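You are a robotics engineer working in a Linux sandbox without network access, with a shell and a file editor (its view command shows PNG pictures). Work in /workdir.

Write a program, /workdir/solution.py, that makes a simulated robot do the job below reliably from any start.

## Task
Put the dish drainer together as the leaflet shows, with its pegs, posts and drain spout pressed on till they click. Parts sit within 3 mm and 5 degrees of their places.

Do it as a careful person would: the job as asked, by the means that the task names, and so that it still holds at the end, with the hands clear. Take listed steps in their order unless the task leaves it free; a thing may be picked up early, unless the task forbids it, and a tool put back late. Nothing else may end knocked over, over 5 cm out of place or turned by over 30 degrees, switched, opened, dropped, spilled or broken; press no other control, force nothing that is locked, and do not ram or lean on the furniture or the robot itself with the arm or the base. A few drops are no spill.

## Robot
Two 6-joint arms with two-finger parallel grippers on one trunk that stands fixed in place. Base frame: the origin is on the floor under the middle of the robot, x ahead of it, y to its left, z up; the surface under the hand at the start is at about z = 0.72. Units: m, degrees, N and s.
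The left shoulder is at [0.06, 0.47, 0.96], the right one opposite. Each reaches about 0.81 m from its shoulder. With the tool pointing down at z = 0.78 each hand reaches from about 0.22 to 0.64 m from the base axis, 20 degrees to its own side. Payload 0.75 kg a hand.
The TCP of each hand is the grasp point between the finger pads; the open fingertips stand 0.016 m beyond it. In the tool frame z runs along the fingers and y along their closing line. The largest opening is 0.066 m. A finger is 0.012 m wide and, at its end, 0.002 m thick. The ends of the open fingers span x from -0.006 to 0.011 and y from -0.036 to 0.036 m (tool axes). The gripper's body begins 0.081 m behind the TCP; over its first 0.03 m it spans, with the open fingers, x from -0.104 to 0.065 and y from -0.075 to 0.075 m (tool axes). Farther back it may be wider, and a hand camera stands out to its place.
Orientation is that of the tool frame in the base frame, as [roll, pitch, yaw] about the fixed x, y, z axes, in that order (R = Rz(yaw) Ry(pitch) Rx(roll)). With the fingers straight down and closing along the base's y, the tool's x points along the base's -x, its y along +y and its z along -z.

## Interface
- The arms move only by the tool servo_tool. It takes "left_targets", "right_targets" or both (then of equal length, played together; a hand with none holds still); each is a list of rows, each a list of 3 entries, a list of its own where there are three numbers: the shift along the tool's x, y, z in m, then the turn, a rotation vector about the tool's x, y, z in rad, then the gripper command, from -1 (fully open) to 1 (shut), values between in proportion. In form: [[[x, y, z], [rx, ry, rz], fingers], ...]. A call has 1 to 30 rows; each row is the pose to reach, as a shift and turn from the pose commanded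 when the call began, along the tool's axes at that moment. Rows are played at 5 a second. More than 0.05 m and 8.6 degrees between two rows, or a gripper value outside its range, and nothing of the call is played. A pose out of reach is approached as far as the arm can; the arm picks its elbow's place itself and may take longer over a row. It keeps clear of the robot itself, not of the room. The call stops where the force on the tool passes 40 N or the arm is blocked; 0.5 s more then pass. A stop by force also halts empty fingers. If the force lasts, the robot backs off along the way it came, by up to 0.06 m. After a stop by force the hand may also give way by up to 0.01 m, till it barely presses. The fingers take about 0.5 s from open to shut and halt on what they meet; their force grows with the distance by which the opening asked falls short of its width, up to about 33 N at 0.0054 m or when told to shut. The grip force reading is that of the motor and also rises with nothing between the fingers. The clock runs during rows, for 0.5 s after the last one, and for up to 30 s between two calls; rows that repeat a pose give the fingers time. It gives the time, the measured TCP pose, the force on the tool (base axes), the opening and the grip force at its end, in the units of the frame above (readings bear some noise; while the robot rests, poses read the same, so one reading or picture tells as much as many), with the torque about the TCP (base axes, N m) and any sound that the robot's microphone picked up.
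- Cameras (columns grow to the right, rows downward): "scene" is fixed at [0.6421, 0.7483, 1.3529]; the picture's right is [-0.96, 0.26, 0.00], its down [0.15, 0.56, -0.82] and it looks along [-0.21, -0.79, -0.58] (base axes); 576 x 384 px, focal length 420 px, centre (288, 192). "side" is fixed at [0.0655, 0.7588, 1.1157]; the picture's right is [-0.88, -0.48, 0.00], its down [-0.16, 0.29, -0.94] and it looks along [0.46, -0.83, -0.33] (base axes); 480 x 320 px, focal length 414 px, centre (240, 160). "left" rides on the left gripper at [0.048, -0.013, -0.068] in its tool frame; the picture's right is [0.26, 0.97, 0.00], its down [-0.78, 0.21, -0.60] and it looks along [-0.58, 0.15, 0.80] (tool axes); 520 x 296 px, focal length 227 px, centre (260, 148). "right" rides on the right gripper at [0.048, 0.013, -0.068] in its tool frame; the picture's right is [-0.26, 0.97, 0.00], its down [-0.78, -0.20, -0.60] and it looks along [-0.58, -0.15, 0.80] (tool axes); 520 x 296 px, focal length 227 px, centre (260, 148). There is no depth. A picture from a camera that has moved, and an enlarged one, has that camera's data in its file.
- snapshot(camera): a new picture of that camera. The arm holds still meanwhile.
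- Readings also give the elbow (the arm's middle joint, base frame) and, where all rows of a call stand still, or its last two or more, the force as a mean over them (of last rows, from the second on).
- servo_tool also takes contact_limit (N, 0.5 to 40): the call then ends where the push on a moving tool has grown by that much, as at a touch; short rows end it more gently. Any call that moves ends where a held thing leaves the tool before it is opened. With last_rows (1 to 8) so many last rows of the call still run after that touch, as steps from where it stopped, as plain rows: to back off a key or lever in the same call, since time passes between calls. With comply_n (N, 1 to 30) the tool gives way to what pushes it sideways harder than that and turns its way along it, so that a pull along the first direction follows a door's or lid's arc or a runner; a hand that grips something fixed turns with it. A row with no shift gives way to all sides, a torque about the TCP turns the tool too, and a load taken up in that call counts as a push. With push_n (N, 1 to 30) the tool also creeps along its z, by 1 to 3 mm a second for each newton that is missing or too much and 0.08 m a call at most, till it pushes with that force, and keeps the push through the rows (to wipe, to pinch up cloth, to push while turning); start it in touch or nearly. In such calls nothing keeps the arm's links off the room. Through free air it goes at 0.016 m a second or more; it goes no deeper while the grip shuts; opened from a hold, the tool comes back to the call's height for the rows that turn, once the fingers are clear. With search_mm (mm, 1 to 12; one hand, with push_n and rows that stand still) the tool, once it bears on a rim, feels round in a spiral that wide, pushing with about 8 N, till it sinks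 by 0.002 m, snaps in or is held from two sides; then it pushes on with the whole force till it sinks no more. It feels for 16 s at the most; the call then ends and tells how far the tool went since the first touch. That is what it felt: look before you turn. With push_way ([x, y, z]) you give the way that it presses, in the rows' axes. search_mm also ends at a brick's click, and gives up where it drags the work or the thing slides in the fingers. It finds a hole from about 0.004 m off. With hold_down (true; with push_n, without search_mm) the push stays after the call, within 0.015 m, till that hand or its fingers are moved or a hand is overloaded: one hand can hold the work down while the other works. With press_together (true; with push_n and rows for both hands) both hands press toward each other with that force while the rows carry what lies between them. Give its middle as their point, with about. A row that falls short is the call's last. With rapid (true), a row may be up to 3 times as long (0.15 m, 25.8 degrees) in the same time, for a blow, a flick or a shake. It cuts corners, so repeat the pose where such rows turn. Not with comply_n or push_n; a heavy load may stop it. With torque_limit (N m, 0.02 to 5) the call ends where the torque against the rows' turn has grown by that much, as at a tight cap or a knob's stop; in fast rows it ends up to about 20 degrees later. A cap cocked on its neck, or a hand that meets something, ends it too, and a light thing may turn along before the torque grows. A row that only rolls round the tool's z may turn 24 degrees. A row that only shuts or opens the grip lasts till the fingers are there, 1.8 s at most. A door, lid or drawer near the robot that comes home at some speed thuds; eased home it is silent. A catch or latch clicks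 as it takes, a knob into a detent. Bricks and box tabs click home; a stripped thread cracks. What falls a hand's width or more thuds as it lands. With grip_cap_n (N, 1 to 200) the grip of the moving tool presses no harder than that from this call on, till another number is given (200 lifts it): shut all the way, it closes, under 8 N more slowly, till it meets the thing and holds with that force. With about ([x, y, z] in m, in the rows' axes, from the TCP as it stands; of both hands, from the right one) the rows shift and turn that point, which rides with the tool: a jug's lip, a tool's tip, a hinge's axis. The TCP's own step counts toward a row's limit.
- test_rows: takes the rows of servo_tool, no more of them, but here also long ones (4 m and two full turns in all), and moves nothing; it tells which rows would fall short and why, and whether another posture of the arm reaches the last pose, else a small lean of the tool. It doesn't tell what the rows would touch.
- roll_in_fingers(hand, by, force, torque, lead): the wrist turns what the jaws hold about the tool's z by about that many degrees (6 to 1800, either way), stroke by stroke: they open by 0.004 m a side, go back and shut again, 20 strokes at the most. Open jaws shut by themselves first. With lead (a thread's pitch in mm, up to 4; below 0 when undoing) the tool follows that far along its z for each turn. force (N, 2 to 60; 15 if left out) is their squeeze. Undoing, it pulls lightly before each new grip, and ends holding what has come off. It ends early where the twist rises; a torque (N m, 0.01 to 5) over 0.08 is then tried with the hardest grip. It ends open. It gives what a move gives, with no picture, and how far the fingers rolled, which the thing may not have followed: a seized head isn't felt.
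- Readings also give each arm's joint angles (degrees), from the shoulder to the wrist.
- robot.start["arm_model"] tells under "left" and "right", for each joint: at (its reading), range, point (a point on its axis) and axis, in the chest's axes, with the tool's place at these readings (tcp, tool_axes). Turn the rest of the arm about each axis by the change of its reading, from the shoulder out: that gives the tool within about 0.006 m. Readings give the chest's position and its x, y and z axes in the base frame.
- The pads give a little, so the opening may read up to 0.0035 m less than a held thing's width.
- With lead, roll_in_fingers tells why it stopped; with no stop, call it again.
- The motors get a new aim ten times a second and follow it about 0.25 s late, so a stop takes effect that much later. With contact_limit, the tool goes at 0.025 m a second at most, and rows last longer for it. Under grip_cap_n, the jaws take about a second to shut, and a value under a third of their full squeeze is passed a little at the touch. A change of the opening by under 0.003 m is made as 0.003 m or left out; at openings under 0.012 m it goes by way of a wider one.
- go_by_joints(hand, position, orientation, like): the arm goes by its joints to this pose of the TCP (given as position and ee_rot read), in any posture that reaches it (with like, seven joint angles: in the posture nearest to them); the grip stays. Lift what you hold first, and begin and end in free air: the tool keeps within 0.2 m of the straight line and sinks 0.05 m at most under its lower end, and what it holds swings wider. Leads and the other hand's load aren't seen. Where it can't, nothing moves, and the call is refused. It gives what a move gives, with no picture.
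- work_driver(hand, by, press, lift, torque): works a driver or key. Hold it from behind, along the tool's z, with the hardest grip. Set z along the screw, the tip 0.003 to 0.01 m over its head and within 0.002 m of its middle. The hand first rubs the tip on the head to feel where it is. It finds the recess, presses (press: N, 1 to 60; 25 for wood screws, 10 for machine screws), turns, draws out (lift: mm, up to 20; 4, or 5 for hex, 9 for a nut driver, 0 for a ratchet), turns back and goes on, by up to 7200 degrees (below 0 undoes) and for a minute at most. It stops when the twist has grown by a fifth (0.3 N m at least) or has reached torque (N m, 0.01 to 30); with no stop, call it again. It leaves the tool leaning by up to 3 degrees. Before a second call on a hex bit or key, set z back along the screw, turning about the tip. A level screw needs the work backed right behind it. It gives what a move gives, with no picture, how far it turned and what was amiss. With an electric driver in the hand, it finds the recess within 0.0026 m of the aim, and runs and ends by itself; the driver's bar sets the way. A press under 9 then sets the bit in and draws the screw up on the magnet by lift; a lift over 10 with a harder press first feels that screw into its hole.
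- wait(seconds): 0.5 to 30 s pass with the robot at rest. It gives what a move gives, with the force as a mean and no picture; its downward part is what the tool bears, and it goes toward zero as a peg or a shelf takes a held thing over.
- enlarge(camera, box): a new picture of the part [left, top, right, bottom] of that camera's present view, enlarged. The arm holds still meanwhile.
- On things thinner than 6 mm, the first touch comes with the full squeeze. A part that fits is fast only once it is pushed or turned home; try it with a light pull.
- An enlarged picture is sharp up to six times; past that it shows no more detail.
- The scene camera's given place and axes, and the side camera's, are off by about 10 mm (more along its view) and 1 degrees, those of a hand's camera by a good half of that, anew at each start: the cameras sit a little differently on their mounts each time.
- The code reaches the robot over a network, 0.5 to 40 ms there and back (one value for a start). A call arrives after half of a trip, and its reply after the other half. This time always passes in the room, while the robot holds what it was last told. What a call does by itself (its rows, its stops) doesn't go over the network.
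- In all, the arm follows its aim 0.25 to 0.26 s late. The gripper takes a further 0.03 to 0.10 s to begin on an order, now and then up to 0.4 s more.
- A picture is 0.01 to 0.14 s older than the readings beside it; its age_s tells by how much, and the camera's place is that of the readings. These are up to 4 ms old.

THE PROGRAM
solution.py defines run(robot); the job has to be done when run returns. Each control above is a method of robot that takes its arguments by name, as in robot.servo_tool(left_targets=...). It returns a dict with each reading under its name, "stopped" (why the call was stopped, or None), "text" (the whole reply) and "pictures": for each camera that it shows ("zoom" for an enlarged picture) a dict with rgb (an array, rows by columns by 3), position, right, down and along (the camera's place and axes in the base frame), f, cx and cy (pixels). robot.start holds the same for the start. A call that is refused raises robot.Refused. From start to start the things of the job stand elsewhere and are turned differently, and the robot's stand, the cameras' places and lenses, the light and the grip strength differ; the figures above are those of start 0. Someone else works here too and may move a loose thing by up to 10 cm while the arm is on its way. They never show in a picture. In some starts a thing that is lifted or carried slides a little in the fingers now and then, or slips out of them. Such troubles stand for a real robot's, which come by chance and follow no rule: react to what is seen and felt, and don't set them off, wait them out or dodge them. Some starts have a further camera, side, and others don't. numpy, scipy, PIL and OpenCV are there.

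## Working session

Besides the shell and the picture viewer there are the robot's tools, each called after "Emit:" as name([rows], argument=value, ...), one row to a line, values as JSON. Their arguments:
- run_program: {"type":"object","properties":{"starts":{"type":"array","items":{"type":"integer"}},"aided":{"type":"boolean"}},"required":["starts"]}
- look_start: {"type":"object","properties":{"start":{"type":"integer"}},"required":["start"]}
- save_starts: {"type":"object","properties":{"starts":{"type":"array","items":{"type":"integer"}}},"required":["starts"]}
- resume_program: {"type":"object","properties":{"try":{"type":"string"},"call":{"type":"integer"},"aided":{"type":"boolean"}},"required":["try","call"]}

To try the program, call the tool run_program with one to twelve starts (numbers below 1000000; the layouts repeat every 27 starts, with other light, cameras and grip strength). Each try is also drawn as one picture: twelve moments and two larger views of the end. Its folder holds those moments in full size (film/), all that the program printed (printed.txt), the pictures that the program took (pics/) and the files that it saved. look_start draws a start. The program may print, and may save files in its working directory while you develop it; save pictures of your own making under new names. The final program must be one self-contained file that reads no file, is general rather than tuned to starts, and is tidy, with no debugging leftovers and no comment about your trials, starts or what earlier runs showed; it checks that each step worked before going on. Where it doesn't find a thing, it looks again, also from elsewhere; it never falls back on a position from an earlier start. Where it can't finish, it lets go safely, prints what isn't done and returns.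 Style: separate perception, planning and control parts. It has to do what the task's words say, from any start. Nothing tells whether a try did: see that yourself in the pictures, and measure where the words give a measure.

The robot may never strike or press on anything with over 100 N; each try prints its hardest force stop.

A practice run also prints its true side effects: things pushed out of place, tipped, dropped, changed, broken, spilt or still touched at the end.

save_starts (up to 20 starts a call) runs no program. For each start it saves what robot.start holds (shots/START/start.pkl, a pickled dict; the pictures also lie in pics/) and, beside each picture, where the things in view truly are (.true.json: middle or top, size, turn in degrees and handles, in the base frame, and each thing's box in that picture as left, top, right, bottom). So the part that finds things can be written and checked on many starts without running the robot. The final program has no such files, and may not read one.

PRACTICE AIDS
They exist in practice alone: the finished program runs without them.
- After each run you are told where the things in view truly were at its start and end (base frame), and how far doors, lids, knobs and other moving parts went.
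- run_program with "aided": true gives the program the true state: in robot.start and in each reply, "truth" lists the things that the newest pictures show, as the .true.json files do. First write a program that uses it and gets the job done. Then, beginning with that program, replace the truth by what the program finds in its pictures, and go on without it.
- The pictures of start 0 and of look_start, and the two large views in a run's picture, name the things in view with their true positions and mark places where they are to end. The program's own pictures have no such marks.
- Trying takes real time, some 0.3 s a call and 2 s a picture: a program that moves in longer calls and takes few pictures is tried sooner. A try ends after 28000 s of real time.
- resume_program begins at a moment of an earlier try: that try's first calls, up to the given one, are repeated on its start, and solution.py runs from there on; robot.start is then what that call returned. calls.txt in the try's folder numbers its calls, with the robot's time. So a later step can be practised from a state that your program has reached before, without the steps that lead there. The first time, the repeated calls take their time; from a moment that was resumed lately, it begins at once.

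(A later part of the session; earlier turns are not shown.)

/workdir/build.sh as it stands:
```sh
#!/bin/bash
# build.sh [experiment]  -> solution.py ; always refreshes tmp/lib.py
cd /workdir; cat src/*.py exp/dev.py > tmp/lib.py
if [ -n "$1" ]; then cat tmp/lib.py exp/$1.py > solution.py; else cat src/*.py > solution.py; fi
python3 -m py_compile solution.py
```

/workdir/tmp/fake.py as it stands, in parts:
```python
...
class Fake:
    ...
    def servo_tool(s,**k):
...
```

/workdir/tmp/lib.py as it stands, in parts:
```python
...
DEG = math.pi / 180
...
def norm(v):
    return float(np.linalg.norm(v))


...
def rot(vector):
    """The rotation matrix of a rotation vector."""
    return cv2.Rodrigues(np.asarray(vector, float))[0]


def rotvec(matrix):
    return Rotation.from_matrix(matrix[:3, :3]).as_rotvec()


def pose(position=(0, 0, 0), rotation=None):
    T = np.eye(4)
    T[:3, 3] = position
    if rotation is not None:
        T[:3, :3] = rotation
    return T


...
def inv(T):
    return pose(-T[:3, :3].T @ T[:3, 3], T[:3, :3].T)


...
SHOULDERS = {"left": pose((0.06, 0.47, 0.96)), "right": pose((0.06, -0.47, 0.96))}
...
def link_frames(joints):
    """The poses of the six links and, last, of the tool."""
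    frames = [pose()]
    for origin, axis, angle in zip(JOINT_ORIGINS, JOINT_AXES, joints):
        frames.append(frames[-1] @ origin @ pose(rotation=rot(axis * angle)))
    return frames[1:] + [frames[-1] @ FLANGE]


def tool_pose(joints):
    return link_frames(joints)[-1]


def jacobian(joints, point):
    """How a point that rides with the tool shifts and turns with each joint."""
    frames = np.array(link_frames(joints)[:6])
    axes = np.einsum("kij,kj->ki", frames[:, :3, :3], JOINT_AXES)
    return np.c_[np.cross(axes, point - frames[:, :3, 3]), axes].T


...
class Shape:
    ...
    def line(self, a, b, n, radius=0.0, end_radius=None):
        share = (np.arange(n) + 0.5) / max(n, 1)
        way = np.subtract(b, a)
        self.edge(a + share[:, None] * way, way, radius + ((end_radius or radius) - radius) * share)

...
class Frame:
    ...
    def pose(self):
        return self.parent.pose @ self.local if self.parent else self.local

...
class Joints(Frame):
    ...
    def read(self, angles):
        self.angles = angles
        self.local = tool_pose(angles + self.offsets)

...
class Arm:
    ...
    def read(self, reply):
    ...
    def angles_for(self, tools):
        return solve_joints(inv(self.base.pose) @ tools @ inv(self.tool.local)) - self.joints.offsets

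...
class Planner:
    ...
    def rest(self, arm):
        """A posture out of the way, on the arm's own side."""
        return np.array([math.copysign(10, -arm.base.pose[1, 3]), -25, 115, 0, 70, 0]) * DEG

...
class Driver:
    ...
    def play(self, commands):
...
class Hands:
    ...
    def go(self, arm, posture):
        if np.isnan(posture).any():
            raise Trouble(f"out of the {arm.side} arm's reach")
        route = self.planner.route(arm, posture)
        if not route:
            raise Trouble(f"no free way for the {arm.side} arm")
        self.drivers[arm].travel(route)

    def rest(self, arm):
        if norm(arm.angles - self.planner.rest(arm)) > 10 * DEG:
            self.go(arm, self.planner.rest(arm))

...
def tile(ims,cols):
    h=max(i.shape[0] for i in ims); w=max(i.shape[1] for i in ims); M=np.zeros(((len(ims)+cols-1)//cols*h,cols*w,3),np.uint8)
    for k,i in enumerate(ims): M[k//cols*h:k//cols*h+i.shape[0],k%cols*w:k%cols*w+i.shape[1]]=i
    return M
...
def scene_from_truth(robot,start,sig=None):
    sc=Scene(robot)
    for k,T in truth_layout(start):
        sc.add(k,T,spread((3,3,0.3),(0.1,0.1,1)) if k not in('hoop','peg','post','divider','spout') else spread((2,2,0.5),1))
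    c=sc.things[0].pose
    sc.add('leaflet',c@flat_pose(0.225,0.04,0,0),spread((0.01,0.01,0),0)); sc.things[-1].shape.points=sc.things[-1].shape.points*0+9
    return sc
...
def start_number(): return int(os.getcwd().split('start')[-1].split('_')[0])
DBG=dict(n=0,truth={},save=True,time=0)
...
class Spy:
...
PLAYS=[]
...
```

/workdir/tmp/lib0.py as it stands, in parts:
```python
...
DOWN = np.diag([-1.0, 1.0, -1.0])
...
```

```bash
cd /workdir; grep -h " h \|near" runs/013_start0/printed.txt runs/013_start9/printed.txt| cut -c1-100; cat exp/fine.py; cat exp/steps.py | head -40
```

```text
[109s L11] near d [ 0.12 -0.35  0.01] w 14.8 F [ 3.  2. -2.] off [-1.17 -1.08 18.3 ] [-0.31 -0.09 -0
[110s L11] h 2 w 14.8 F [-12. -10.  -1.] off [-0.55  0.74 20.61] [ 0.1  -0.12 -0.16] sup 0.67/148 tr
[110s L11] near d [ 0.03 -0.04  0.02] w 14.8 F [-2. -3. -1.] off [-0.69 -0.92 21.17] [-0.09  0.14 -0
[111s L11] h 2 w 14.8 F [2. 3. 1.] off [-0.83 -0.93 16.69] [-0.29  0.13  0.03] sup 0.76/134 truth-es
[112s L11] h 0.5 w 14.8 F [-7. -7. -0.] off [-0.43 -1.58 18.2 ] [-0.36  0.11  0.04] sup 0.76/134 tru
[112s L11] h -1 w 14.8 F [2. 2. 2.] off [ 0.07 -0.31 14.9 ] [-0.23 -0.05  0.04] sup 0.76/134 truth-e
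[113s L11] h -2.5 w 14.8 F [4. 4. 6.] off [ 0.91 -1.87 16.13] [-0.5  -0.18  0.05] sup 0.76/134 truth
def read_joints(r,side):
    q=np.array(r[side+'_joint angles'])[[0,1,3,4,5,6]]*DEG*([-1,1,1,-1,1,-1] if side=='left' else 1)
    T=inv(SHOULDERS[side])@pose(r[side+'_position'],Rotation.from_euler('xyz',r[side+'_ee_rot'],degrees=True).as_matrix())
    T0=tool_pose(q); w=1/spread(0.04,0.03); J=jacobian(q,T0[:3,3])*w[:,None]
    return q+np.linalg.solve(J.T@J+np.eye(6)/(0.04*DEG)**2,J.T@(between(T0,T)*w))
def run(robot):
    LOG=[]; DOWN=np.diag([-1.,1,-1])
    cmd={h:read_joints(robot.start,h) for h in ('left','right')}
    def Q(h,p,yaw,pitch): return solve_joints(inv(SHOULDERS[h])@pose(p,rot(Z*yaw*DEG)@rot(-Y*pitch*DEG)@DOWN))
    def play(h,qs,g=-1,tag='',**kw):
        C=inv(tool_pose(cmd[h])); rows=[]
        for q in qs:
            d=C@tool_pose(q); rows.append([list(d[:3,3]),list(rotvec(d)),g])
        r=robot.servo_tool(**{h+'_targets':rows},**kw); cmd[h]=qs[-1]
        LOG.append((tag,h,cmd[h],read_joints(r,h),r[h+'_ft_force'],r[h+'_ft_torque'],r['time'],r[h+'_joint angles']))
        if r['stopped'] or 'short' in r['text']: print(r['stopped'],r['text'])
    def go(h,q,tag='go'):
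        n=int(np.abs(q-cmd[h]).max()/DEG/3)+1
        play(h,[cmd[h]+(q-cmd[h])*k/n for k in range(1,n+1)],tag=tag)
    go('left',Q('left',[0.35,0.45,1.0],0,0))
    h='right'; q0=Q(h,[0.5,-0.1,0.88],40,25); go(h,q0)
    for k in range(10): play(h,[q0],tag='still')
    for k in range(3): play(h,[q0]*10,tag='still10')
    for j in (0,1,2,4,3):
        for k in [1]*12+[-1]*14: play(h,[cmd[h]+np.eye(6)[j]*k*DEG*(0.2 if j in(1,2) else 0.1)],tag=f'j{j}')
    pickle.dump(LOG,open('log.pkl','wb'))
import pickle
np.set_printoptions(precision=2,suppress=True,linewidth=200)
def run(robot):
    st={'r':robot.start}; LOG=[]
    cmd={h:ik(h,readpose(robot.start,h)) for h in ('left','right')}
    def play(h,qs,g=-1,tag='',**kw):
        C=inv(chain(h,cmd[h])[-1]); rows=[]
        for q in qs:
            d=C@chain(h,q)[-1]; rows.append([list(d[:3,3]),list(rotvec(d)),g])
        r=robot.servo_tool(**{h+'_targets':rows},**kw); cmd[h]=qs[-1]
        LOG.append((tag,h,cmd[h],ik(h,readpose(r,h)),r[h+'_ft_force'],r[h+'_ft_torque'],r['time']))
        if r['stopped'] or 'short' in r['text']: print(r['stopped'],r['text'])
    def go(h,q,tag='go'):
        n=int(np.abs(q-cmd[h]).max()/DEG/3)+1
        play(h,[cmd[h]+(q-cmd[h])*k/n for k in range(1,n+1)],tag=tag)
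    def wait(h,s):
        r=robot.wait(seconds=s); LOG.append(('wait',h,cmd[h],ik(h,readpose(r,h)),r[h+'_ft_force'],r[h+'_ft_torque'],r['time']))
    go('left',ik('left',pose([0.35,0.45,1.0],ori())))
    h='right'; q0=ik(h,pose([0.48,-0.1,0.92],ori(40,15)))
    go(h,q0)
    for s in (0.5,0.5,1,2,4,8): wait(h,s)
    for k in list(range(1,31))+list(range(29,-11,-1)): play(h,[q0+k*0.08*DEG],tag='step')
    for s in (0.5,0.5,1,2,4): wait(h,s)
    for a in (3,0,3,0,-3,0,-3,0): go(h,q0+a*DEG,'jump')
    for a in (3,0,3,0,-3,0,-3,0):
        q=q0+a*DEG; play(h,[cmd[h]+(q-cmd[h])*k for k in (.3,.6,.8,.92,1)],tag='ease')
    rng=np.random.default_rng(1)
    for k in range(8):
        q=q0+rng.normal(0,0.4,6)*DEG; b=np.array([.3,.7,.5,.4,.4,.4])*DEG
        play(h,[q+b*a for a in (1.8,-1.7,1.55,-1.4,1.3,-1.2,1.1,-1,.9,-.8,.6,-.4,0)],tag='dither')
    pickle.dump(LOG,open('log.pkl','wb'))
    go('right',ik('right',pose([0.42,-0.07,0.95],ori(90,60,0))))
    go('left',ik('left',pose([0.42,0.20,1.0],ori(-90,50,0))))
    robot.snapshot(camera='left');robot.snapshot(camera='scene')
    for y in (0.12,0.06,0.03,0.0,-0.02,-0.04,-0.06):
        T=pose([0.42,y,0.95],ori(-90,60,0))
        d=inv(chain('left',cmd['left'])[-1])@T
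        print(y,robot.test_rows(left_targets=[[list(d[:3,3]),list(rotvec(d)),-1]])['text'])
```

```bash
cd /workdir; cat > exp/e3.py <<'EOF'
def run(robot):
    robot=Spy(robot); DBG['save']=False
    sc=scene_from_truth(robot,start_number()); P=Planner(sc); H=Hands(sc,P); L,R=sc.arms
    rng=np.random.default_rng(0); DOWN=np.diag([-1.,1,-1])
    H.rest(R)
    for arm,s in ((L,1),(R,-1)):
        D=H.drivers[arm]
        for n,(p,yaw,pitch) in enumerate((((0.42,0.22*s,0.89),-40*s,0),((0.52,-0.02*s,0.87),-20*s,35))):
            DBG['tag']='go'; H.go(arm,arm.angles_for(pose(p,rot(Z*yaw*DEG)@rot(-Y*pitch*DEG)@DOWN)))
            c0=D.command; DBG['tag']=f'sweep{n}'
            for k in [-1]*10+[1]*16+[-1]*12: D.play([D.command+k*DEG*np.array([0.1,0.16,0.12,0.15,0.15,0.15])])
            DBG['tag']=f'rand{n}'
            for k in range(36): D.play([c0+rng.uniform(-1,1,6)*DEG*np.array([0.5,0.9,0.6,0.6,0.6,0.6])]*(1 if k<24 else 3))
        DBG['tag']='go'; H.rest(arm)
    pickle.dump(PLAYS,open('plays.pkl','wb'))
EOF
./build.sh e3
```

```text
(no output)
```

Emit:
run_program(starts=[9,0,3,4], aided=true)

```text
start 9: the program ran to its end; ended at 281 s after 305 calls; force stops 0; side effects: none; picture: runs/014_start9/film.png
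truly, at the start (base frame, m): plate hoop middle [0.49, 0.33, 0.775], turned -90.0 degrees; plate hoop middle [0.49, 0.298, 0.775], turned -90.0 degrees; plate hoop middle [0.49, 0.266, 0.775], turned -90.0 degrees; plate hoop middle [0.49, 0.234, 0.775], turned -90.0 degrees; cutlery cup middle [0.294, 0.292, 0.757], turned 2.0 degrees; orange divider middle [0.35, 0.33, 0.774], turned -90.0 degrees; side rail middle [0.283, 0.01, 0.726], turned -87.0 degrees; side rail middle [0.582, 0.061, 0.726], turned -92.0 degrees; yellow tumbler peg middle [0.484, -0.268, 0.778], turned -90.0 degrees; yellow tumbler peg middle [0.484, -0.32, 0.778], turned -90.0 degrees; yellow tumbler peg middle [0.484, -0.372, 0.778], turned -90.0 degrees; white corner post middle [0.536, -0.242, 0.772], turned -90.0 degrees; white corner post middle [0.536, -0.294, 0.772], turned -90.0 degrees; white corner post middle [0.536, -0.346, 0.772], turned -90.0 degrees; white corner post middle [0.536, -0.398, 0.772], turned -90.0 degrees; grey drain spout middle [0.711, -0.333, 0.73], turned -164.0 degrees
truly, at the end (base frame, m): plate hoop middle [0.49, 0.33, 0.775], turned -90.0 degrees; plate hoop middle [0.49, 0.298, 0.775], turned -90.0 degrees; plate hoop middle [0.49, 0.266, 0.775], turned -90.0 degrees; plate hoop middle [0.49, 0.234, 0.775], turned -90.0 degrees; cutlery cup middle [0.294, 0.292, 0.757], turned 2.0 degrees; orange divider middle [0.35, 0.33, 0.774], turned -90.0 degrees; side rail middle [0.283, 0.01, 0.726], turned -87.0 degrees; side rail middle [0.582, 0.061, 0.726], turned -92.0 degrees; yellow tumbler peg middle [0.484, -0.268, 0.778], turned -90.0 degrees; yellow tumbler peg middle [0.484, -0.32, 0.778], turned -90.0 degrees; yellow tumbler peg middle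 [0.484, -0.372, 0.778], turned -90.0 degrees; white corner post middle [0.536, -0.242, 0.772], turned -90.0 degrees; white corner post middle [0.536, -0.294, 0.772], turned -90.0 degrees; white corner post middle [0.536, -0.346, 0.772], turned -90.0 degrees; white corner post middle [0.536, -0.398, 0.772], turned -90.0 degrees; grey drain spout middle [0.711, -0.333, 0.73], turned -164.0 degrees

start 0: the program ran to its end; ended at 288 s after 305 calls; force stops 0; side effects: none; picture: runs/014_start0/film.png
truly, at the start (base frame, m): plate hoop middle [0.54, 0.28, 0.775], turned -90.0 degrees; plate hoop middle [0.54, 0.248, 0.775], turned -90.0 degrees; plate hoop middle [0.54, 0.216, 0.775], turned -90.0 degrees; plate hoop middle [0.54, 0.184, 0.775], turned -90.0 degrees; cutlery cup middle [0.423, 0.39, 0.757], turned 16.0 degrees; orange divider middle [0.4, 0.28, 0.774], turned -90.0 degrees; side rail middle [0.341, -0.214, 0.726], turned -87.0 degrees; side rail middle [0.637, -0.077, 0.726], turned -93.0 degrees; yellow tumbler peg middle [0.534, -0.318, 0.778], turned -90.0 degrees; yellow tumbler peg middle [0.534, -0.37, 0.778], turned -90.0 degrees; yellow tumbler peg middle [0.534, -0.422, 0.778], turned -90.0 degrees; white corner post middle [0.586, -0.292, 0.772], turned -90.0 degrees; white corner post middle [0.586, -0.344, 0.772], turned -90.0 degrees; white corner post middle [0.586, -0.396, 0.772], turned -90.0 degrees; white corner post middle [0.586, -0.448, 0.772], turned -90.0 degrees; grey drain spout middle [0.469, -0.248, 0.73], turned -5.0 degrees
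truly, at the end (base frame, m): plate hoop middle [0.54, 0.28, 0.775], turned -90.0 degrees; plate hoop middle [0.54, 0.248, 0.775], turned -90.0 degrees; plate hoop middle [0.54, 0.216, 0.775], turned -90.0 degrees; plate hoop middle [0.54, 0.184, 0.775], turned -90.0 degrees; cutlery cup middle [0.423, 0.39, 0.757], turned 16.0 degrees; orange divider middle [0.4, 0.28, 0.774], turned -90.0 degrees; side rail middle [0.341, -0.214, 0.726], turned -87.0 degrees; side rail middle [0.637, -0.077, 0.726], turned -93.0 degrees; yellow tumbler peg middle [0.534, -0.318, 0.778], turned -90.0 degrees; yellow tumbler peg middle [0.534, -0.37, 0.778], turned -90.0 degrees; yellow tumbler peg middle [0.534, -0.422, 0.778], turned -90.0 degrees; white corner post middle [0.586, -0.292, 0.772], turned -90.0 degrees; white corner post middle [0.586, -0.344, 0.772], turned -90.0 degrees; white corner post middle [0.586, -0.396, 0.772], turned -90.0 degrees; white corner post middle [0.586, -0.448, 0.772], turned -90.0 degrees; grey drain spout middle [0.469, -0.248, 0.73], turned -5.0 degrees

start 3: the program ran to its end; ended at 293 s after 305 calls; force stops 0; side effects: none; picture: runs/014_start3/film.png
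truly, at the start (base frame, m): plate hoop middle [0.49, 0.33, 0.775], turned -90.0 degrees; plate hoop middle [0.49, 0.298, 0.775], turned -90.0 degrees; plate hoop middle [0.49, 0.266, 0.775], turned -90.0 degrees; plate hoop middle [0.49, 0.234, 0.775], turned -90.0 degrees; cutlery cup middle [0.59, 0.285, 0.757], turned -110.0 degrees; orange divider middle [0.35, 0.33, 0.774], turned -90.0 degrees; side rail middle [0.295, -0.047, 0.726], turned -94.0 degrees; side rail middle [0.597, -0.02, 0.726], turned -92.0 degrees; yellow tumbler peg middle [0.484, -0.268, 0.778], turned -90.0 degrees; yellow tumbler peg middle [0.484, -0.32, 0.778], turned -90.0 degrees; yellow tumbler peg middle [0.484, -0.372, 0.778], turned -90.0 degrees; white corner post middle [0.536, -0.242, 0.772], turned -90.0 degrees; white corner post middle [0.536, -0.294, 0.772], turned -90.0 degrees; white corner post middle [0.536, -0.346, 0.772], turned -90.0 degrees; white corner post middle [0.536, -0.398, 0.772], turned -90.0 degrees; grey drain spout middle [0.356, -0.36, 0.73], turned -108.0 degrees
truly, at the end (base frame, m): plate hoop middle [0.49, 0.33, 0.775], turned -90.0 degrees; plate hoop middle [0.49, 0.298, 0.775], turned -90.0 degrees; plate hoop middle [0.49, 0.266, 0.775], turned -90.0 degrees; plate hoop middle [0.49, 0.234, 0.775], turned -90.0 degrees; cutlery cup middle [0.59, 0.285, 0.757], turned -110.0 degrees; orange divider middle [0.35, 0.33, 0.774], turned -90.0 degrees; side rail middle [0.295, -0.047, 0.726], turned -94.0 degrees; side rail middle [0.597, -0.02, 0.726], turned -92.0 degrees; yellow tumbler peg middle [0.484, -0.268, 0.778], turned -90.0 degrees; yellow tumbler peg middle [0.484, -0.32, 0.778], turned -90.0 degrees; yellow tumbler peg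 middle [0.484, -0.372, 0.778], turned -90.0 degrees; white corner post middle [0.536, -0.242, 0.772], turned -90.0 degrees; white corner post middle [0.536, -0.294, 0.772], turned -90.0 degrees; white corner post middle [0.536, -0.346, 0.772], turned -90.0 degrees; white corner post middle [0.536, -0.398, 0.772], turned -90.0 degrees; grey drain spout middle [0.356, -0.36, 0.73], turned -108.0 degrees

start 4: the program ran to its end; ended at 288 s after 305 calls; force stops 0; side effects: none; picture: runs/014_start4/film.png
truly, at the start (base frame, m): plate hoop middle [0.49, 0.28, 0.775], turned -90.0 degrees; plate hoop middle [0.49, 0.248, 0.775], turned -90.0 degrees; plate hoop middle [0.49, 0.216, 0.775], turned -90.0 degrees; plate hoop middle [0.49, 0.184, 0.775], turned -90.0 degrees; cutlery cup middle [0.564, 0.377, 0.757], turned -40.0 degrees; orange divider middle [0.35, 0.28, 0.774], turned -90.0 degrees; side rail middle [0.277, -0.028, 0.726], turned -87.0 degrees; side rail middle [0.598, -0.122, 0.726], turned -83.0 degrees; yellow tumbler peg middle [0.484, -0.318, 0.778], turned -90.0 degrees; yellow tumbler peg middle [0.484, -0.37, 0.778], turned -90.0 degrees; yellow tumbler peg middle [0.484, -0.422, 0.778], turned -90.0 degrees; white corner post middle [0.536, -0.292, 0.772], turned -90.0 degrees; white corner post middle [0.536, -0.344, 0.772], turned -90.0 degrees; white corner post middle [0.536, -0.396, 0.772], turned -90.0 degrees; white corner post middle [0.536, -0.448, 0.772], turned -90.0 degrees; grey drain spout middle [0.376, -0.294, 0.73], turned -55.0 degrees
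truly, at the end (base frame, m): plate hoop middle [0.49, 0.28, 0.775], turned -90.0 degrees; plate hoop middle [0.49, 0.248, 0.775], turned -90.0 degrees; plate hoop middle [0.49, 0.216, 0.775], turned -90.0 degrees; plate hoop middle [0.49, 0.184, 0.775], turned -90.0 degrees; cutlery cup middle [0.564, 0.377, 0.757], turned -40.0 degrees; orange divider middle [0.35, 0.28, 0.774], turned -90.0 degrees; side rail middle [0.277, -0.028, 0.726], turned -87.0 degrees; side rail middle [0.598, -0.122, 0.726], turned -83.0 degrees; yellow tumbler peg middle [0.484, -0.318, 0.778], turned -90.0 degrees; yellow tumbler peg middle [0.484, -0.37, 0.778], turned -90.0 degrees; yellow tumbler peg middle [0.484, -0.422, 0.778], turned -90.0 degrees; white corner post middle [0.536, -0.292, 0.772], turned -90.0 degrees; white corner post middle [0.536, -0.344, 0.772], turned -90.0 degrees; white corner post middle [0.536, -0.396, 0.772], turned -90.0 degrees; white corner post middle [0.536, -0.448, 0.772], turned -90.0 degrees; grey drain spout middle [0.376, -0.294, 0.73], turned -55.0 degrees
```

```bash
cd /workdir/tmp; cat > plot.py <<'EOF'
import cv2,numpy as np
COL=[(200,0,0),(0,0,220),(0,150,0),(180,0,180),(0,140,200),(90,90,90)]
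def scatter(series,xr,yr,title='',size=(260,220),lines=False):
    im=np.full((size[1],size[0],3),255,np.uint8)
    f=lambda x,y:(int((x-xr[0])/(xr[1]-xr[0])*size[0]),int((yr[1]-y)/(yr[1]-yr[0])*size[1]))
    cv2.line(im,f(xr[0],0),f(xr[1],0),(200,200,200)); cv2.line(im,f(0,yr[0]),f(0,yr[1]),(200,200,200)); cv2.rectangle(im,(0,0),(size[0]-1,size[1]-1),(0,0,0))
    for k,(x,y) in enumerate(series):
        P=[f(a,b) for a,b in zip(x,y)]
        for p in P: cv2.circle(im,p,2 if not lines else 1,COL[k%6],-1)
        if lines: cv2.polylines(im,[np.array(P)],False,COL[k%6])
    cv2.putText(im,title,(4,12),0,0.4,(0,0,0)); return im
EOF
cat > id1.py <<'EOF'
from lib import *
from plot import *
from scipy.optimize import least_squares
ims=[]
for st in (9,0,3,4):
    L=pickle.load(open(f'../runs/014_start{st}/plays.pkl','rb'))
    for side in ('left','right'):
        for n in (0,1):
            D=[p for p in L if p['side']==side and p['tag'] in (f'sweep{n}',f'rand{n}')]
            c=np.array([p['c'][-1] for p in D])/DEG; q0=np.array([p['q0'] for p in D])/DEG; q=np.array([p['q'] for p in D])/DEG
            out=[]
            for j in range(6):
                f=lambda x:np.clip(q0[:,j],c[:,j]-x[0]-abs(x[1]),c[:,j]-x[0]+abs(x[1]))-q[:,j]
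                r=least_squares(f,[np.mean(c[:,j]-q[:,j]),0.2]); out.append((r.x[0],abs(r.x[1]),r.fun.std()))
                if st==0 and n==0 or (st==3 and n==1):
                  if j<5:
                    x=c[:,j]-q0[:,j]-r.x[0]; y=q[:,j]-q0[:,j]; a=(0.8,1.5,1.1,1,1)[j]
                    ims.append(scatter([(x[:38],y[:38]),(x[38:62],y[38:62]),(x[62:],y[62:])],(-a,a),(-a,a),f'{st} {side} j{j}'))
            out=np.array(out); print(st,side[0],n,q[0,:3].round(),'s',out[:,0],'b',out[:,1],'r',out[:,2])
cv2.imwrite('v.png',tile(ims,5))
EOF
python3 id1.py
```

```text
9 l 0 [-35.  22.  93.] s [-0.01 -0.19 -0.03  0.29  0.05 -0.15] b [0.3  0.67 0.37 0.12 0.16 0.3 ] r [0.05 0.06 0.12 0.13 0.17 0.14]
9 l 1 [-52.  54.  46.] s [ 0.   -0.99  0.92  0.14 -0.73 -0.28] b [0.3  0.89 0.28 0.18 0.19 0.26] r [0.05 0.06 0.23 0.18 0.24 0.15]
9 r 0 [35. 23. 93.] s [ 0.   -0.5   0.25 -0.09 -0.27  0.11] b [0.36 0.63 0.41 0.1  0.08 0.32] r [0.05 0.06 0.11 0.13 0.18 0.13]
9 r 1 [52. 55. 45.] s [-0.04 -1.31  1.26 -0.1  -0.89  0.44] b [0.36 1.01 0.42 0.16 0.12 0.16] r [0.04 0.07 0.26 0.19 0.3  0.18]
0 l 0 [-35.  22.  93.] s [-0.1  -0.2  -0.18  0.68  0.09 -0.39] b [0.26 0.64 0.37 0.11 0.06 0.2 ] r [0.06 0.06 0.09 0.13 0.14 0.14]
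0 l 1 [-52.  54.  46.] s [ 0.03 -0.82  0.43  0.52 -0.5  -0.23] b [0.25 0.87 0.31 0.2  0.12 0.15] r [0.05 0.05 0.2  0.14 0.23 0.16]
0 r 0 [35. 23. 93.] s [-0.07 -0.4   0.22  0.21 -0.17 -0.12] b [0.25 0.72 0.38 0.11 0.14 0.31] r [0.06 0.05 0.1  0.11 0.15 0.15]
0 r 1 [52. 55. 46.] s [ 0.01 -1.36  1.07  0.16 -0.89  0.32] b [0.26 0.88 0.21 0.09 0.14 0.18] r [0.05 0.08 0.24 0.16 0.23 0.14]
3 l 0 [-35.  22.  93.] s [-0.03 -0.22 -0.03  0.52  0.06 -0.23] b [0.29 0.68 0.35 0.13 0.11 0.22] r [0.08 0.09 0.1  0.14 0.15 0.11]
3 l 1 [-52.  54.  47.] s [ 0.   -0.79  0.71  0.3  -0.53 -0.2 ] b [0.33 0.81 0.6  0.09 0.08 0.27] r [0.05 0.1  0.28 0.17 0.3  0.2 ]
3 r 0 [35. 23. 93.] s [-0.07 -0.45  0.47  0.1  -0.19 -0.05] b [0.3  0.73 0.43 0.09 0.13 0.28] r [0.07 0.07 0.14 0.11 0.17 0.14]
3 r 1 [52. 55. 45.] s [ 0.01 -1.49  1.42 -0.   -0.97  0.46] b [0.3  0.79 0.35 0.14 0.1  0.18] r [0.06 0.09 0.28 0.18 0.28 0.2 ]
4 l 0 [-35.  22.  93.] s [-0.04 -0.2  -0.09  0.45 -0.01 -0.26] b [0.34 0.67 0.4  0.11 0.06 0.27] r [0.05 0.05 0.09 0.13 0.19 0.13]
4 l 1 [-52.  55.  45.] s [-0.01 -0.96  1.    0.31 -0.71 -0.34] b [0.31 0.88 0.32 0.1  0.17 0.22] r [0.05 0.07 0.22 0.16 0.22 0.16]
4 r 0 [35. 22. 93.] s [ 0.02 -0.32  0.22  0.23 -0.09 -0.06] b [0.27 0.69 0.39 0.13 0.11 0.23] r [0.07 0.06 0.09 0.13 0.16 0.15]
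4 r 1 [52. 55. 45.] s [ 0.02 -1.33  0.8   0.22 -0.81  0.3 ] b [0.3  0.84 0.45 0.09 0.1  0.23] r [0.05 0.07 0.22 0.17 0.27 0.15]
```

View /workdir/tmp/v.png

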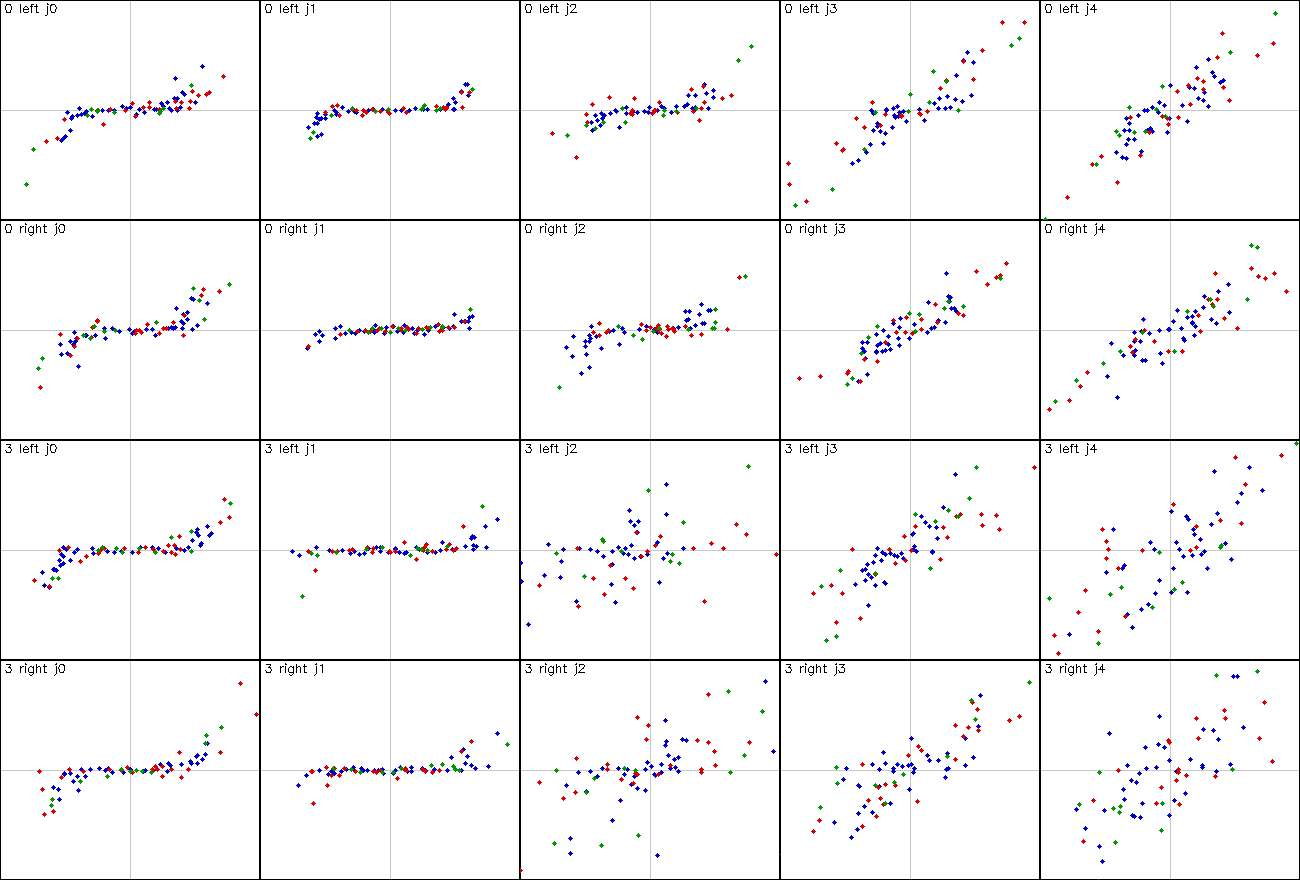

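```bash
cd /workdir/tmp; cat > id2.py <<'EOF'
from lib import *
from plot import *
ims=[]
for n in (0,1):
    A=[];B=[]
    for st in (9,0,3,4):
        L=pickle.load(open(f'../runs/014_start{st}/plays.pkl','rb'))
        D=[p for p in L if p['side']=='left' and p['tag'] in (f'sweep{n}',f'rand{n}')]
        c=np.array([p['c'][-1] for p in D])/DEG; q0=np.array([p['q0'] for p in D])/DEG; q=np.array([p['q'] for p in D])/DEG
        # force along the wrist-centre Jacobian: the wrist's own torque is small
        tau=np.array([-jacobian(p['q'],link_frames(p['q'])[4][:3,3])[:3,:3].T@p['F'] for p in D])
        a=np.c_[(c-q)[1:,[0,1,2,4]],np.diff(c,axis=0)[:,[0,1,2,4]]]; A.append(a-a.mean(0)); B.append(tau[1:]-tau[1:].mean(0))
        if st in(0,):
            k=np.arange(len(c))
            for j in range(3):
                K=np.polyfit((c-q)[:,j],tau[:,j],1); ims.append(scatter([(k,(c-q)[:,j]-(c-q)[:,j].mean()),(k,(tau[:,j]-tau[:,j].mean())/K[0]),(k,q[:,j]-q[:,j].mean())],(0,75),(-1.2,1.2),f'{n} j{j} K {K[0]/DEG:.0f} mean {tau[:,j].mean():.1f}',(440,260),True))
            for j in range(3,6): ims.append(scatter([(k,c[:,j]-c[:,j].mean()),(k[:1],[0]),(k,q[:,j]-q[:,j].mean())],(0,75),(-1.5,1.5),f'{n} j{j}',(440,260),True))
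    A=np.vstack(A);B=np.vstack(B); W=np.linalg.lstsq(A,B,rcond=None)[0]; print(n,q[0].round()); print((W.T/DEG).round(),(B-A@W).std(0))
cv2.imwrite('v.png',tile(ims,3))
EOF
python3 id2.py
```

```text
0 [-35.  22.  93.  -1.  65.   5.]
[[ 29.   4.   6.   1.   9.   4.  -2.  -3.]
 [ -9. 114.  18. -28.   5.   2. -11.  -3.]
 [  7.   5.  88.  87.   1.  -2.   7. -26.]] [0.24 0.29 0.29]
1 [-52.  55.  45.  23.  52. -41.]
[[ 35.   5.   5.   5.  -1.  -2.   6.  -4.]
 [-29. 120.  36. -44.  17.   0. -17.  -2.]
 [ -1.  16.  60.  99.  -7.   0.   8. -17.]] [0.29 0.35 0.32]
```

View /workdir/tmp/v.png

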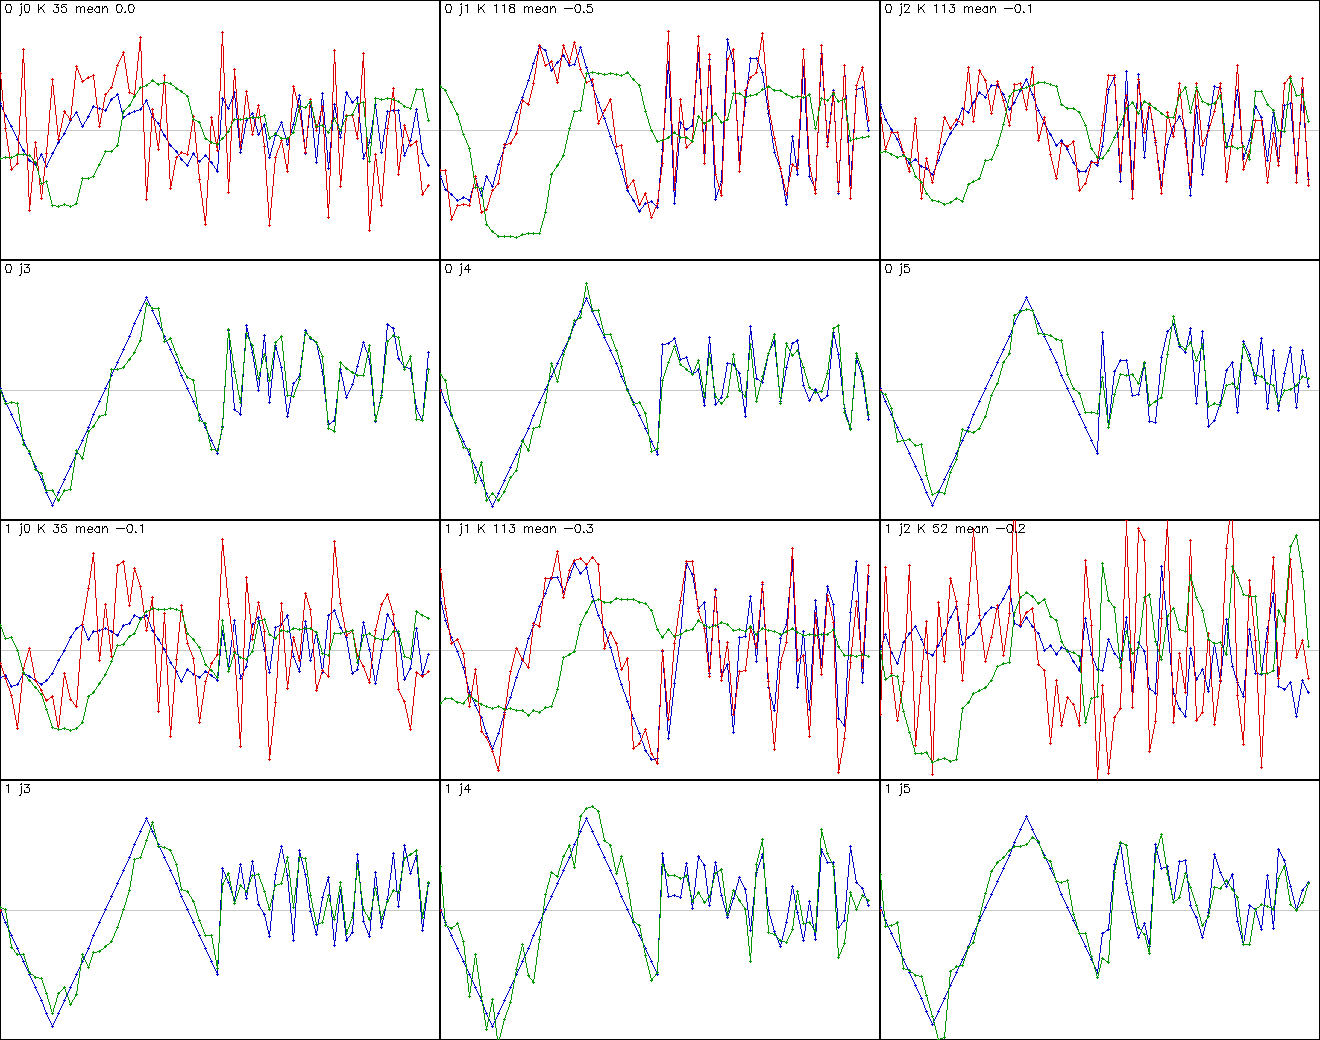

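```bash
cd /workdir/tmp; cat > id3.py <<'EOF'
from lib import *
from plot import *
ims=[]; S=[]
for n in (0,1):
  for side in ('left','right'):
    for st in (9,0,3,4):
        L=pickle.load(open(f'../runs/014_start{st}/plays.pkl','rb'))
        D=[p for p in L if p['side']==side and p['tag'] in (f'sweep{n}',f'rand{n}')]
        c=np.array([p['c'][-1] for p in D]); q0=np.array([p['q0'] for p in D]); q=np.array([p['q'] for p in D])
        S.append((c,q0,q,jacobian(q[50],tool_pose(q[50])[:3,3])))
c,q0,q,J=map(np.array,zip(*S))
for n in (0,1):
    s=slice(8*n,8*n+8)
    e=(q-c)[s,39:]; e=e-e.mean(1,keepdims=True); dc=np.diff(c[s],axis=1)[:,38:]; ld=(c-q0)[s,39:]; ld=ld-ld.mean(1,keepdims=True)
    A=np.concatenate([dc[...,[1,2,4]],ld[...,[1,2,4]]],-1).reshape(-1,6); y=e[...,4].ravel()
    W=np.linalg.lstsq(A,y,rcond=None)[0]; print(W,y.std()/DEG,(y-A@W).std()/DEG)
    for k in range(6): ims.append(scatter([(A[:,k]/DEG,y/DEG)],(-1.8,1.8),(-.8,.8),f'{n} {k}',(220,220)))
cv2.imwrite('v.png',tile(ims,6))
def sim(lam,w,tp,tr,sub,seedq=False,gain=1):
    Wt=np.diag([1,1,1,w,w,w]); Jw=Wt@J; G=gain*np.linalg.solve(Jw.transpose(0,2,1)@Jw+lam**2*np.eye(6),Jw.transpose(0,2,1)@Jw)
    x=c[:,0].copy(); out=[x]
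    for k in range(1,c.shape[1]):
        if seedq==1: x=q0[:,k]+(c-q).mean(1)
        for s in sub:
            if seedq==2: x=q[:,k]+(c-q).mean(1)
            t=c[:,k-1]+s*(c[:,k]-c[:,k-1])
            for it in range(30):
                e=np.einsum('nij,nj->ni',J,t-x); go=(np.linalg.norm(e[:,:3],axis=1)>tp)|(np.linalg.norm(e[:,3:],axis=1)>tr)
                if not go.any(): break
                x=x+go[:,None]*np.einsum('nij,nj->ni',G,t-x)
        out.append(x)
    e=(q-np.stack(out,1))[:,2:]; e-=e.mean(1,keepdims=True); return e.std((0,1))/DEG
R=[]
for p in itertools.product((0.01,0.03,0.05,0.1,0.2),(0.1,0.3,0.5,1),(0.3e-3,0.5e-3,1e-3,2e-3),(0.005,0.01,0.02),((1,),(0.5,1)),(0,1,2)):
    r=sim(*p); R.append((r[4],p,r[3:]))
R.sort(key=lambda r:r[0]); print(sim(1e-4,1,1e-6,1e-6,(1,))[3:])
for r in R[:8]: print(r)
EOF
python3 id3.py
```

```text
[ 0.   -0.05 -0.11 -0.06  0.04 -0.09] 0.19489069897769215 0.16814285708722365
[-0.07 -0.13  0.01  0.05  0.08 -0.16] 0.2708463489263895 0.2514333515205702
[0.19 0.24 0.25]
(np.float64(0.09292110285183326), (0.2, 0.1, 0.002, 0.02, (1,), 2), array([0.08, 0.09, 0.04]))
(np.float64(0.09292110285183326), (0.2, 0.1, 0.002, 0.02, (0.5, 1), 2), array([0.08, 0.09, 0.04]))
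(np.float64(0.0930531350111592), (0.2, 0.1, 0.002, 0.01, (1,), 2), array([0.08, 0.09, 0.04]))
(np.float64(0.0930531350111592), (0.2, 0.1, 0.002, 0.01, (0.5, 1), 2), array([0.08, 0.09, 0.04]))
(np.float64(0.10599622949400192), (0.2, 0.1, 0.002, 0.005, (1,), 2), array([0.1 , 0.11, 0.08]))
(np.float64(0.10599622949400192), (0.2, 0.1, 0.002, 0.005, (0.5, 1), 2), array([0.1 , 0.11, 0.08]))
(np.float64(0.10700426405731367), (0.2, 0.1, 0.001, 0.01, (1,), 2), array([0.09, 0.11, 0.05]))
(np.float64(0.10700426405731367), (0.2, 0.1, 0.001, 0.01, (0.5, 1), 2), array([0.09, 0.11, 0.05]))
```

View /workdir/tmp/v.png

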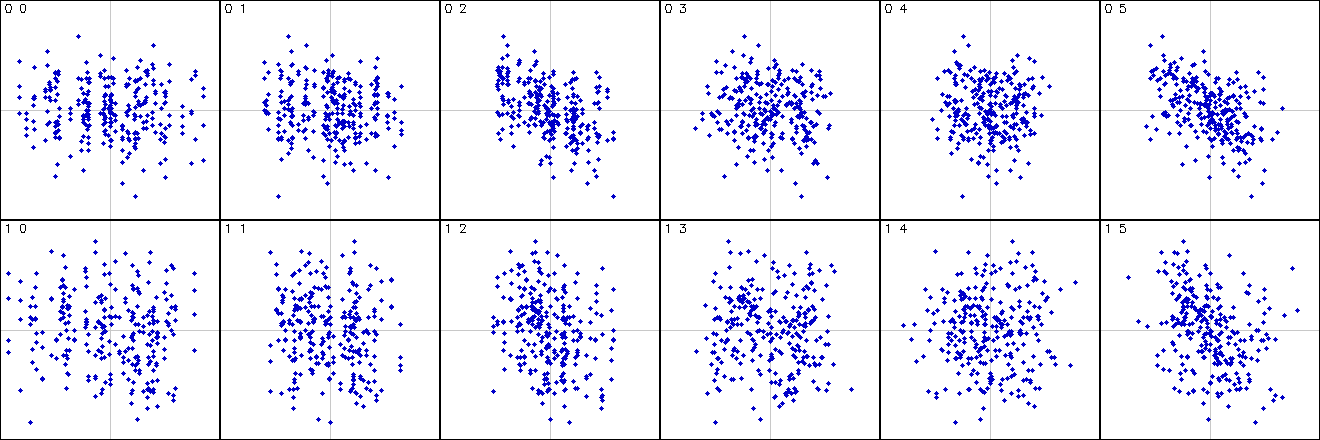

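```bash
cd /workdir/tmp; sed -n '1,10p' id3.py > id4.py; cat >> id4.py <<'EOF'
e=(q-c)[:,39:,4]; dc=np.diff(c,axis=1)[:,38:,4]; e=e-e.mean(1,keepdims=True)+0.17*dc
print(np.corrcoef(e[8:12]),np.corrcoef(e[12:16])); print('autocorr',[np.mean(e[8:,k:]*e[8:,:e.shape[1]-k])/np.mean(e[8:]**2) for k in (1,2,3)], 'single/triple',e[8:,:23].std()/DEG,e[8:,23:].std()/DEG)
import glob
for f in sorted(glob.glob('../runs/0*/log.pkl'))[-3:]:
    L=pickle.load(open(f,'rb')); print(f,collections.Counter(l[0] for l in L))
    for tag in ('still','j0','j1','j4'):
        D=[l for l in L if l[0]==tag]
        if D: print(tag,np.array([(l[3]-l[2])[4] for l in D])/DEG)
EOF
python3 id4.py
```

```text
Traceback (most recent call last):
  File "/workdir/tmp/id4.py", line 11, in <module>
    e=(q-c)[:,39:,4]; dc=np.diff(c,axis=1)[:,38:,4]; e=e-e.mean(1,keepdims=True)+0.17*dc
      ~~~~~^^^^^^^^^
IndexError: too many indices for array: array is 2-dimensional, but 3 were indexed
```

```bash
cd /workdir/tmp; sed -i '10a c,q0,q,J=map(np.array,zip(*S))' id4.py; python3 id4.py
```

```text
[[ 1.   -0.06  0.12  0.29]
 [-0.06  1.   -0.28  0.59]
 [ 0.12 -0.28  1.   -0.04]
 [ 0.29  0.59 -0.04  1.  ]] [[ 1.    0.28  0.14 -0.  ]
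 [ 0.28  1.    0.18  0.24]
 [ 0.14  0.18  1.    0.05]
 [-0.    0.24  0.05  1.  ]]
autocorr [np.float64(0.21068279134634876), np.float64(0.03969594644340433), np.float64(-0.051690735836666966)] single/triple 0.2572750288623052 0.2715255926962498Traceback (most recent call last):
  File "/workdir/tmp/id4.py", line 16, in <module>
    L=pickle.load(open(f,'rb')); print(f,collections.Counter(l[0] for l in L))
                                         ~~~~~~~~~~~~~~~~~~~^^^^^^^^^^^^^^^^^
    self.update(iterable, **kwds)
    ~~~~~~~~~~~^^^^^^^^^^^^^^^^^^
    _count_elements(self, iterable)
    ~~~~~~~~~~~~~~~^^^^^^^^^^^^^^^^
TypeError: unhashable type: 'dict'
```

```bash
cd /workdir/tmp; python3 - <<'EOF'
from lib import *
import glob
for f in sorted(glob.glob('../runs/0*/log.pkl')):
    L=pickle.load(open(f,'rb'))
    try: print(f,dict(collections.Counter(l[0] for l in L)))
    except Exception: continue
    for tag in ('still','still10','j0','j1','j4','jump','wait'):
        D=[l for l in L if l[0]==tag]
        if D: print(tag,np.array([(l[3]-l[2])[4] for l in D])/DEG)
EOF
```

```text
../runs/006_start3/log.pkl {'go': 2, 'wait': 11, 'step': 70, 'jump': 8, 'ease': 8, 'dither': 8}
jump [ 0.41  0.42  0.23  0.72  0.41 -0.06  0.29  0.53]
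wait [-0.17 -0.15 -0.1  -0.05 -0.15 -0.12  0.09  0.11  0.18  0.16  0.13]
../runs/008_start0/log.pkl {'go': 2, 'still': 10, 'still10': 3, 'j0': 26, 'j1': 26, 'j2': 26, 'j4': 26, 'j3': 26}
still [0.43 0.46 0.46 0.45 0.47 0.5  0.5  0.5  0.45 0.45]
still10 [0.47 0.52 0.55]
j0 [ 0.55  0.55  0.43  0.05  0.14  0.28  0.28  0.26  0.32  0.38  0.46  0.46  0.45  0.45  0.45  0.43 -0.17  0.23  0.28  0.28  0.29  0.34  0.33  0.38  0.38  0.38]
j1 [0.26 0.56 0.08 0.42 0.44 0.36 0.08 0.26 0.07 0.08 0.09 0.26 0.52 0.37 0.47 0.48 0.43 0.28 0.33 0.54 0.49 0.49 0.68 0.66 0.56 0.06]
j4 [0.5  0.38 0.29 0.6  0.46 0.39 0.3  0.2  0.48 0.38 0.28 0.18 0.29 0.38 0.54 0.68 0.57 0.68 0.73 0.83 0.75 0.66 0.65 0.46 0.56 0.67]
../runs/010_start0/log.pkl {'go': 14, 'press': 32, 'A': 24, 'B': 24, 'C': 24, 'D': 24}
```

```bash
cd /workdir; cat > exp/e4.py <<'EOF'
def run(robot):
    raw=robot; robot=Spy(robot); DBG['save']=False
    sc=scene_from_truth(robot,start_number()); P=Planner(sc); H=Hands(sc,P); L,R=sc.arms
    rng=np.random.default_rng(0); DOWN=np.diag([-1.,1,-1])
    H.rest(L); arm=R; D=H.drivers[arm]
    H.go(arm,arm.angles_for(pose((0.52,0.02,0.87),rot(Z*20*DEG)@rot(-Y*35*DEG)@DOWN)))
    c0=D.command; E=np.eye(6)*DEG
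    def play(cs,**k):
        steps=inv(tool_pose(D.command))@np.array([tool_pose(c) for c in cs])
        r=robot.servo_tool(right_targets=[[s[:3,3].tolist(),rotvec(s).tolist(),-1] for s in steps],**k); arm.read(r); D.command=cs[-1]
    def joints(c):
        T=SHOULDERS['right']@tool_pose(c)
        r=robot.go_by_joints(hand='right',position=T[:3,3].tolist(),orientation=Rotation.from_matrix(T[:3,:3]).as_euler('xyz',True).tolist(),like=np.insert(c/DEG,2,0).tolist()); arm.read(r); D.command=c
    V=dict(AB=lambda c:play([c]),spin1=lambda c:play([c+.7*E[5],c]),spin3=lambda c:play([c+.7*E[5],c-.7*E[5]]*2+[c]),
           waist3=lambda c:play([c+.2*E[0],c-.2*E[0]]*2+[c]),shoulder=lambda c:play([c+.5*E[1],c]),ramp=lambda c:play([c+.1*k*E[1] for k in (4,3,2,1,0)]),
           contact=lambda c:play([c],contact_limit=40),rapid=lambda c:play([c],rapid=True),joints=joints)
    for name,f in V.items():
        e=[]; t=DBG['time']; t1=time.time()
        for k in range(20):
            c=c0+(rng.uniform(-1,1,6) if name!='AB' else 0.6*(-1)**k)*DEG*np.array([0.3,0.7,0.3,0.8,0.8,0.8])
            try: f(c)
            except raw.Refused as x: print(name,x); break
            e.append((arm.angles-c)/DEG)
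        if e: e=np.array(e); print(name,e[:,3:].mean(0),e[:,3:].std(0),f"{(DBG['time']-t)/20:.1f}s {(time.time()-t1)/20:.1f}s",e[:,4] if name in('AB','joints') else '')
EOF
./build.sh e4
```

```text
(no output)
```

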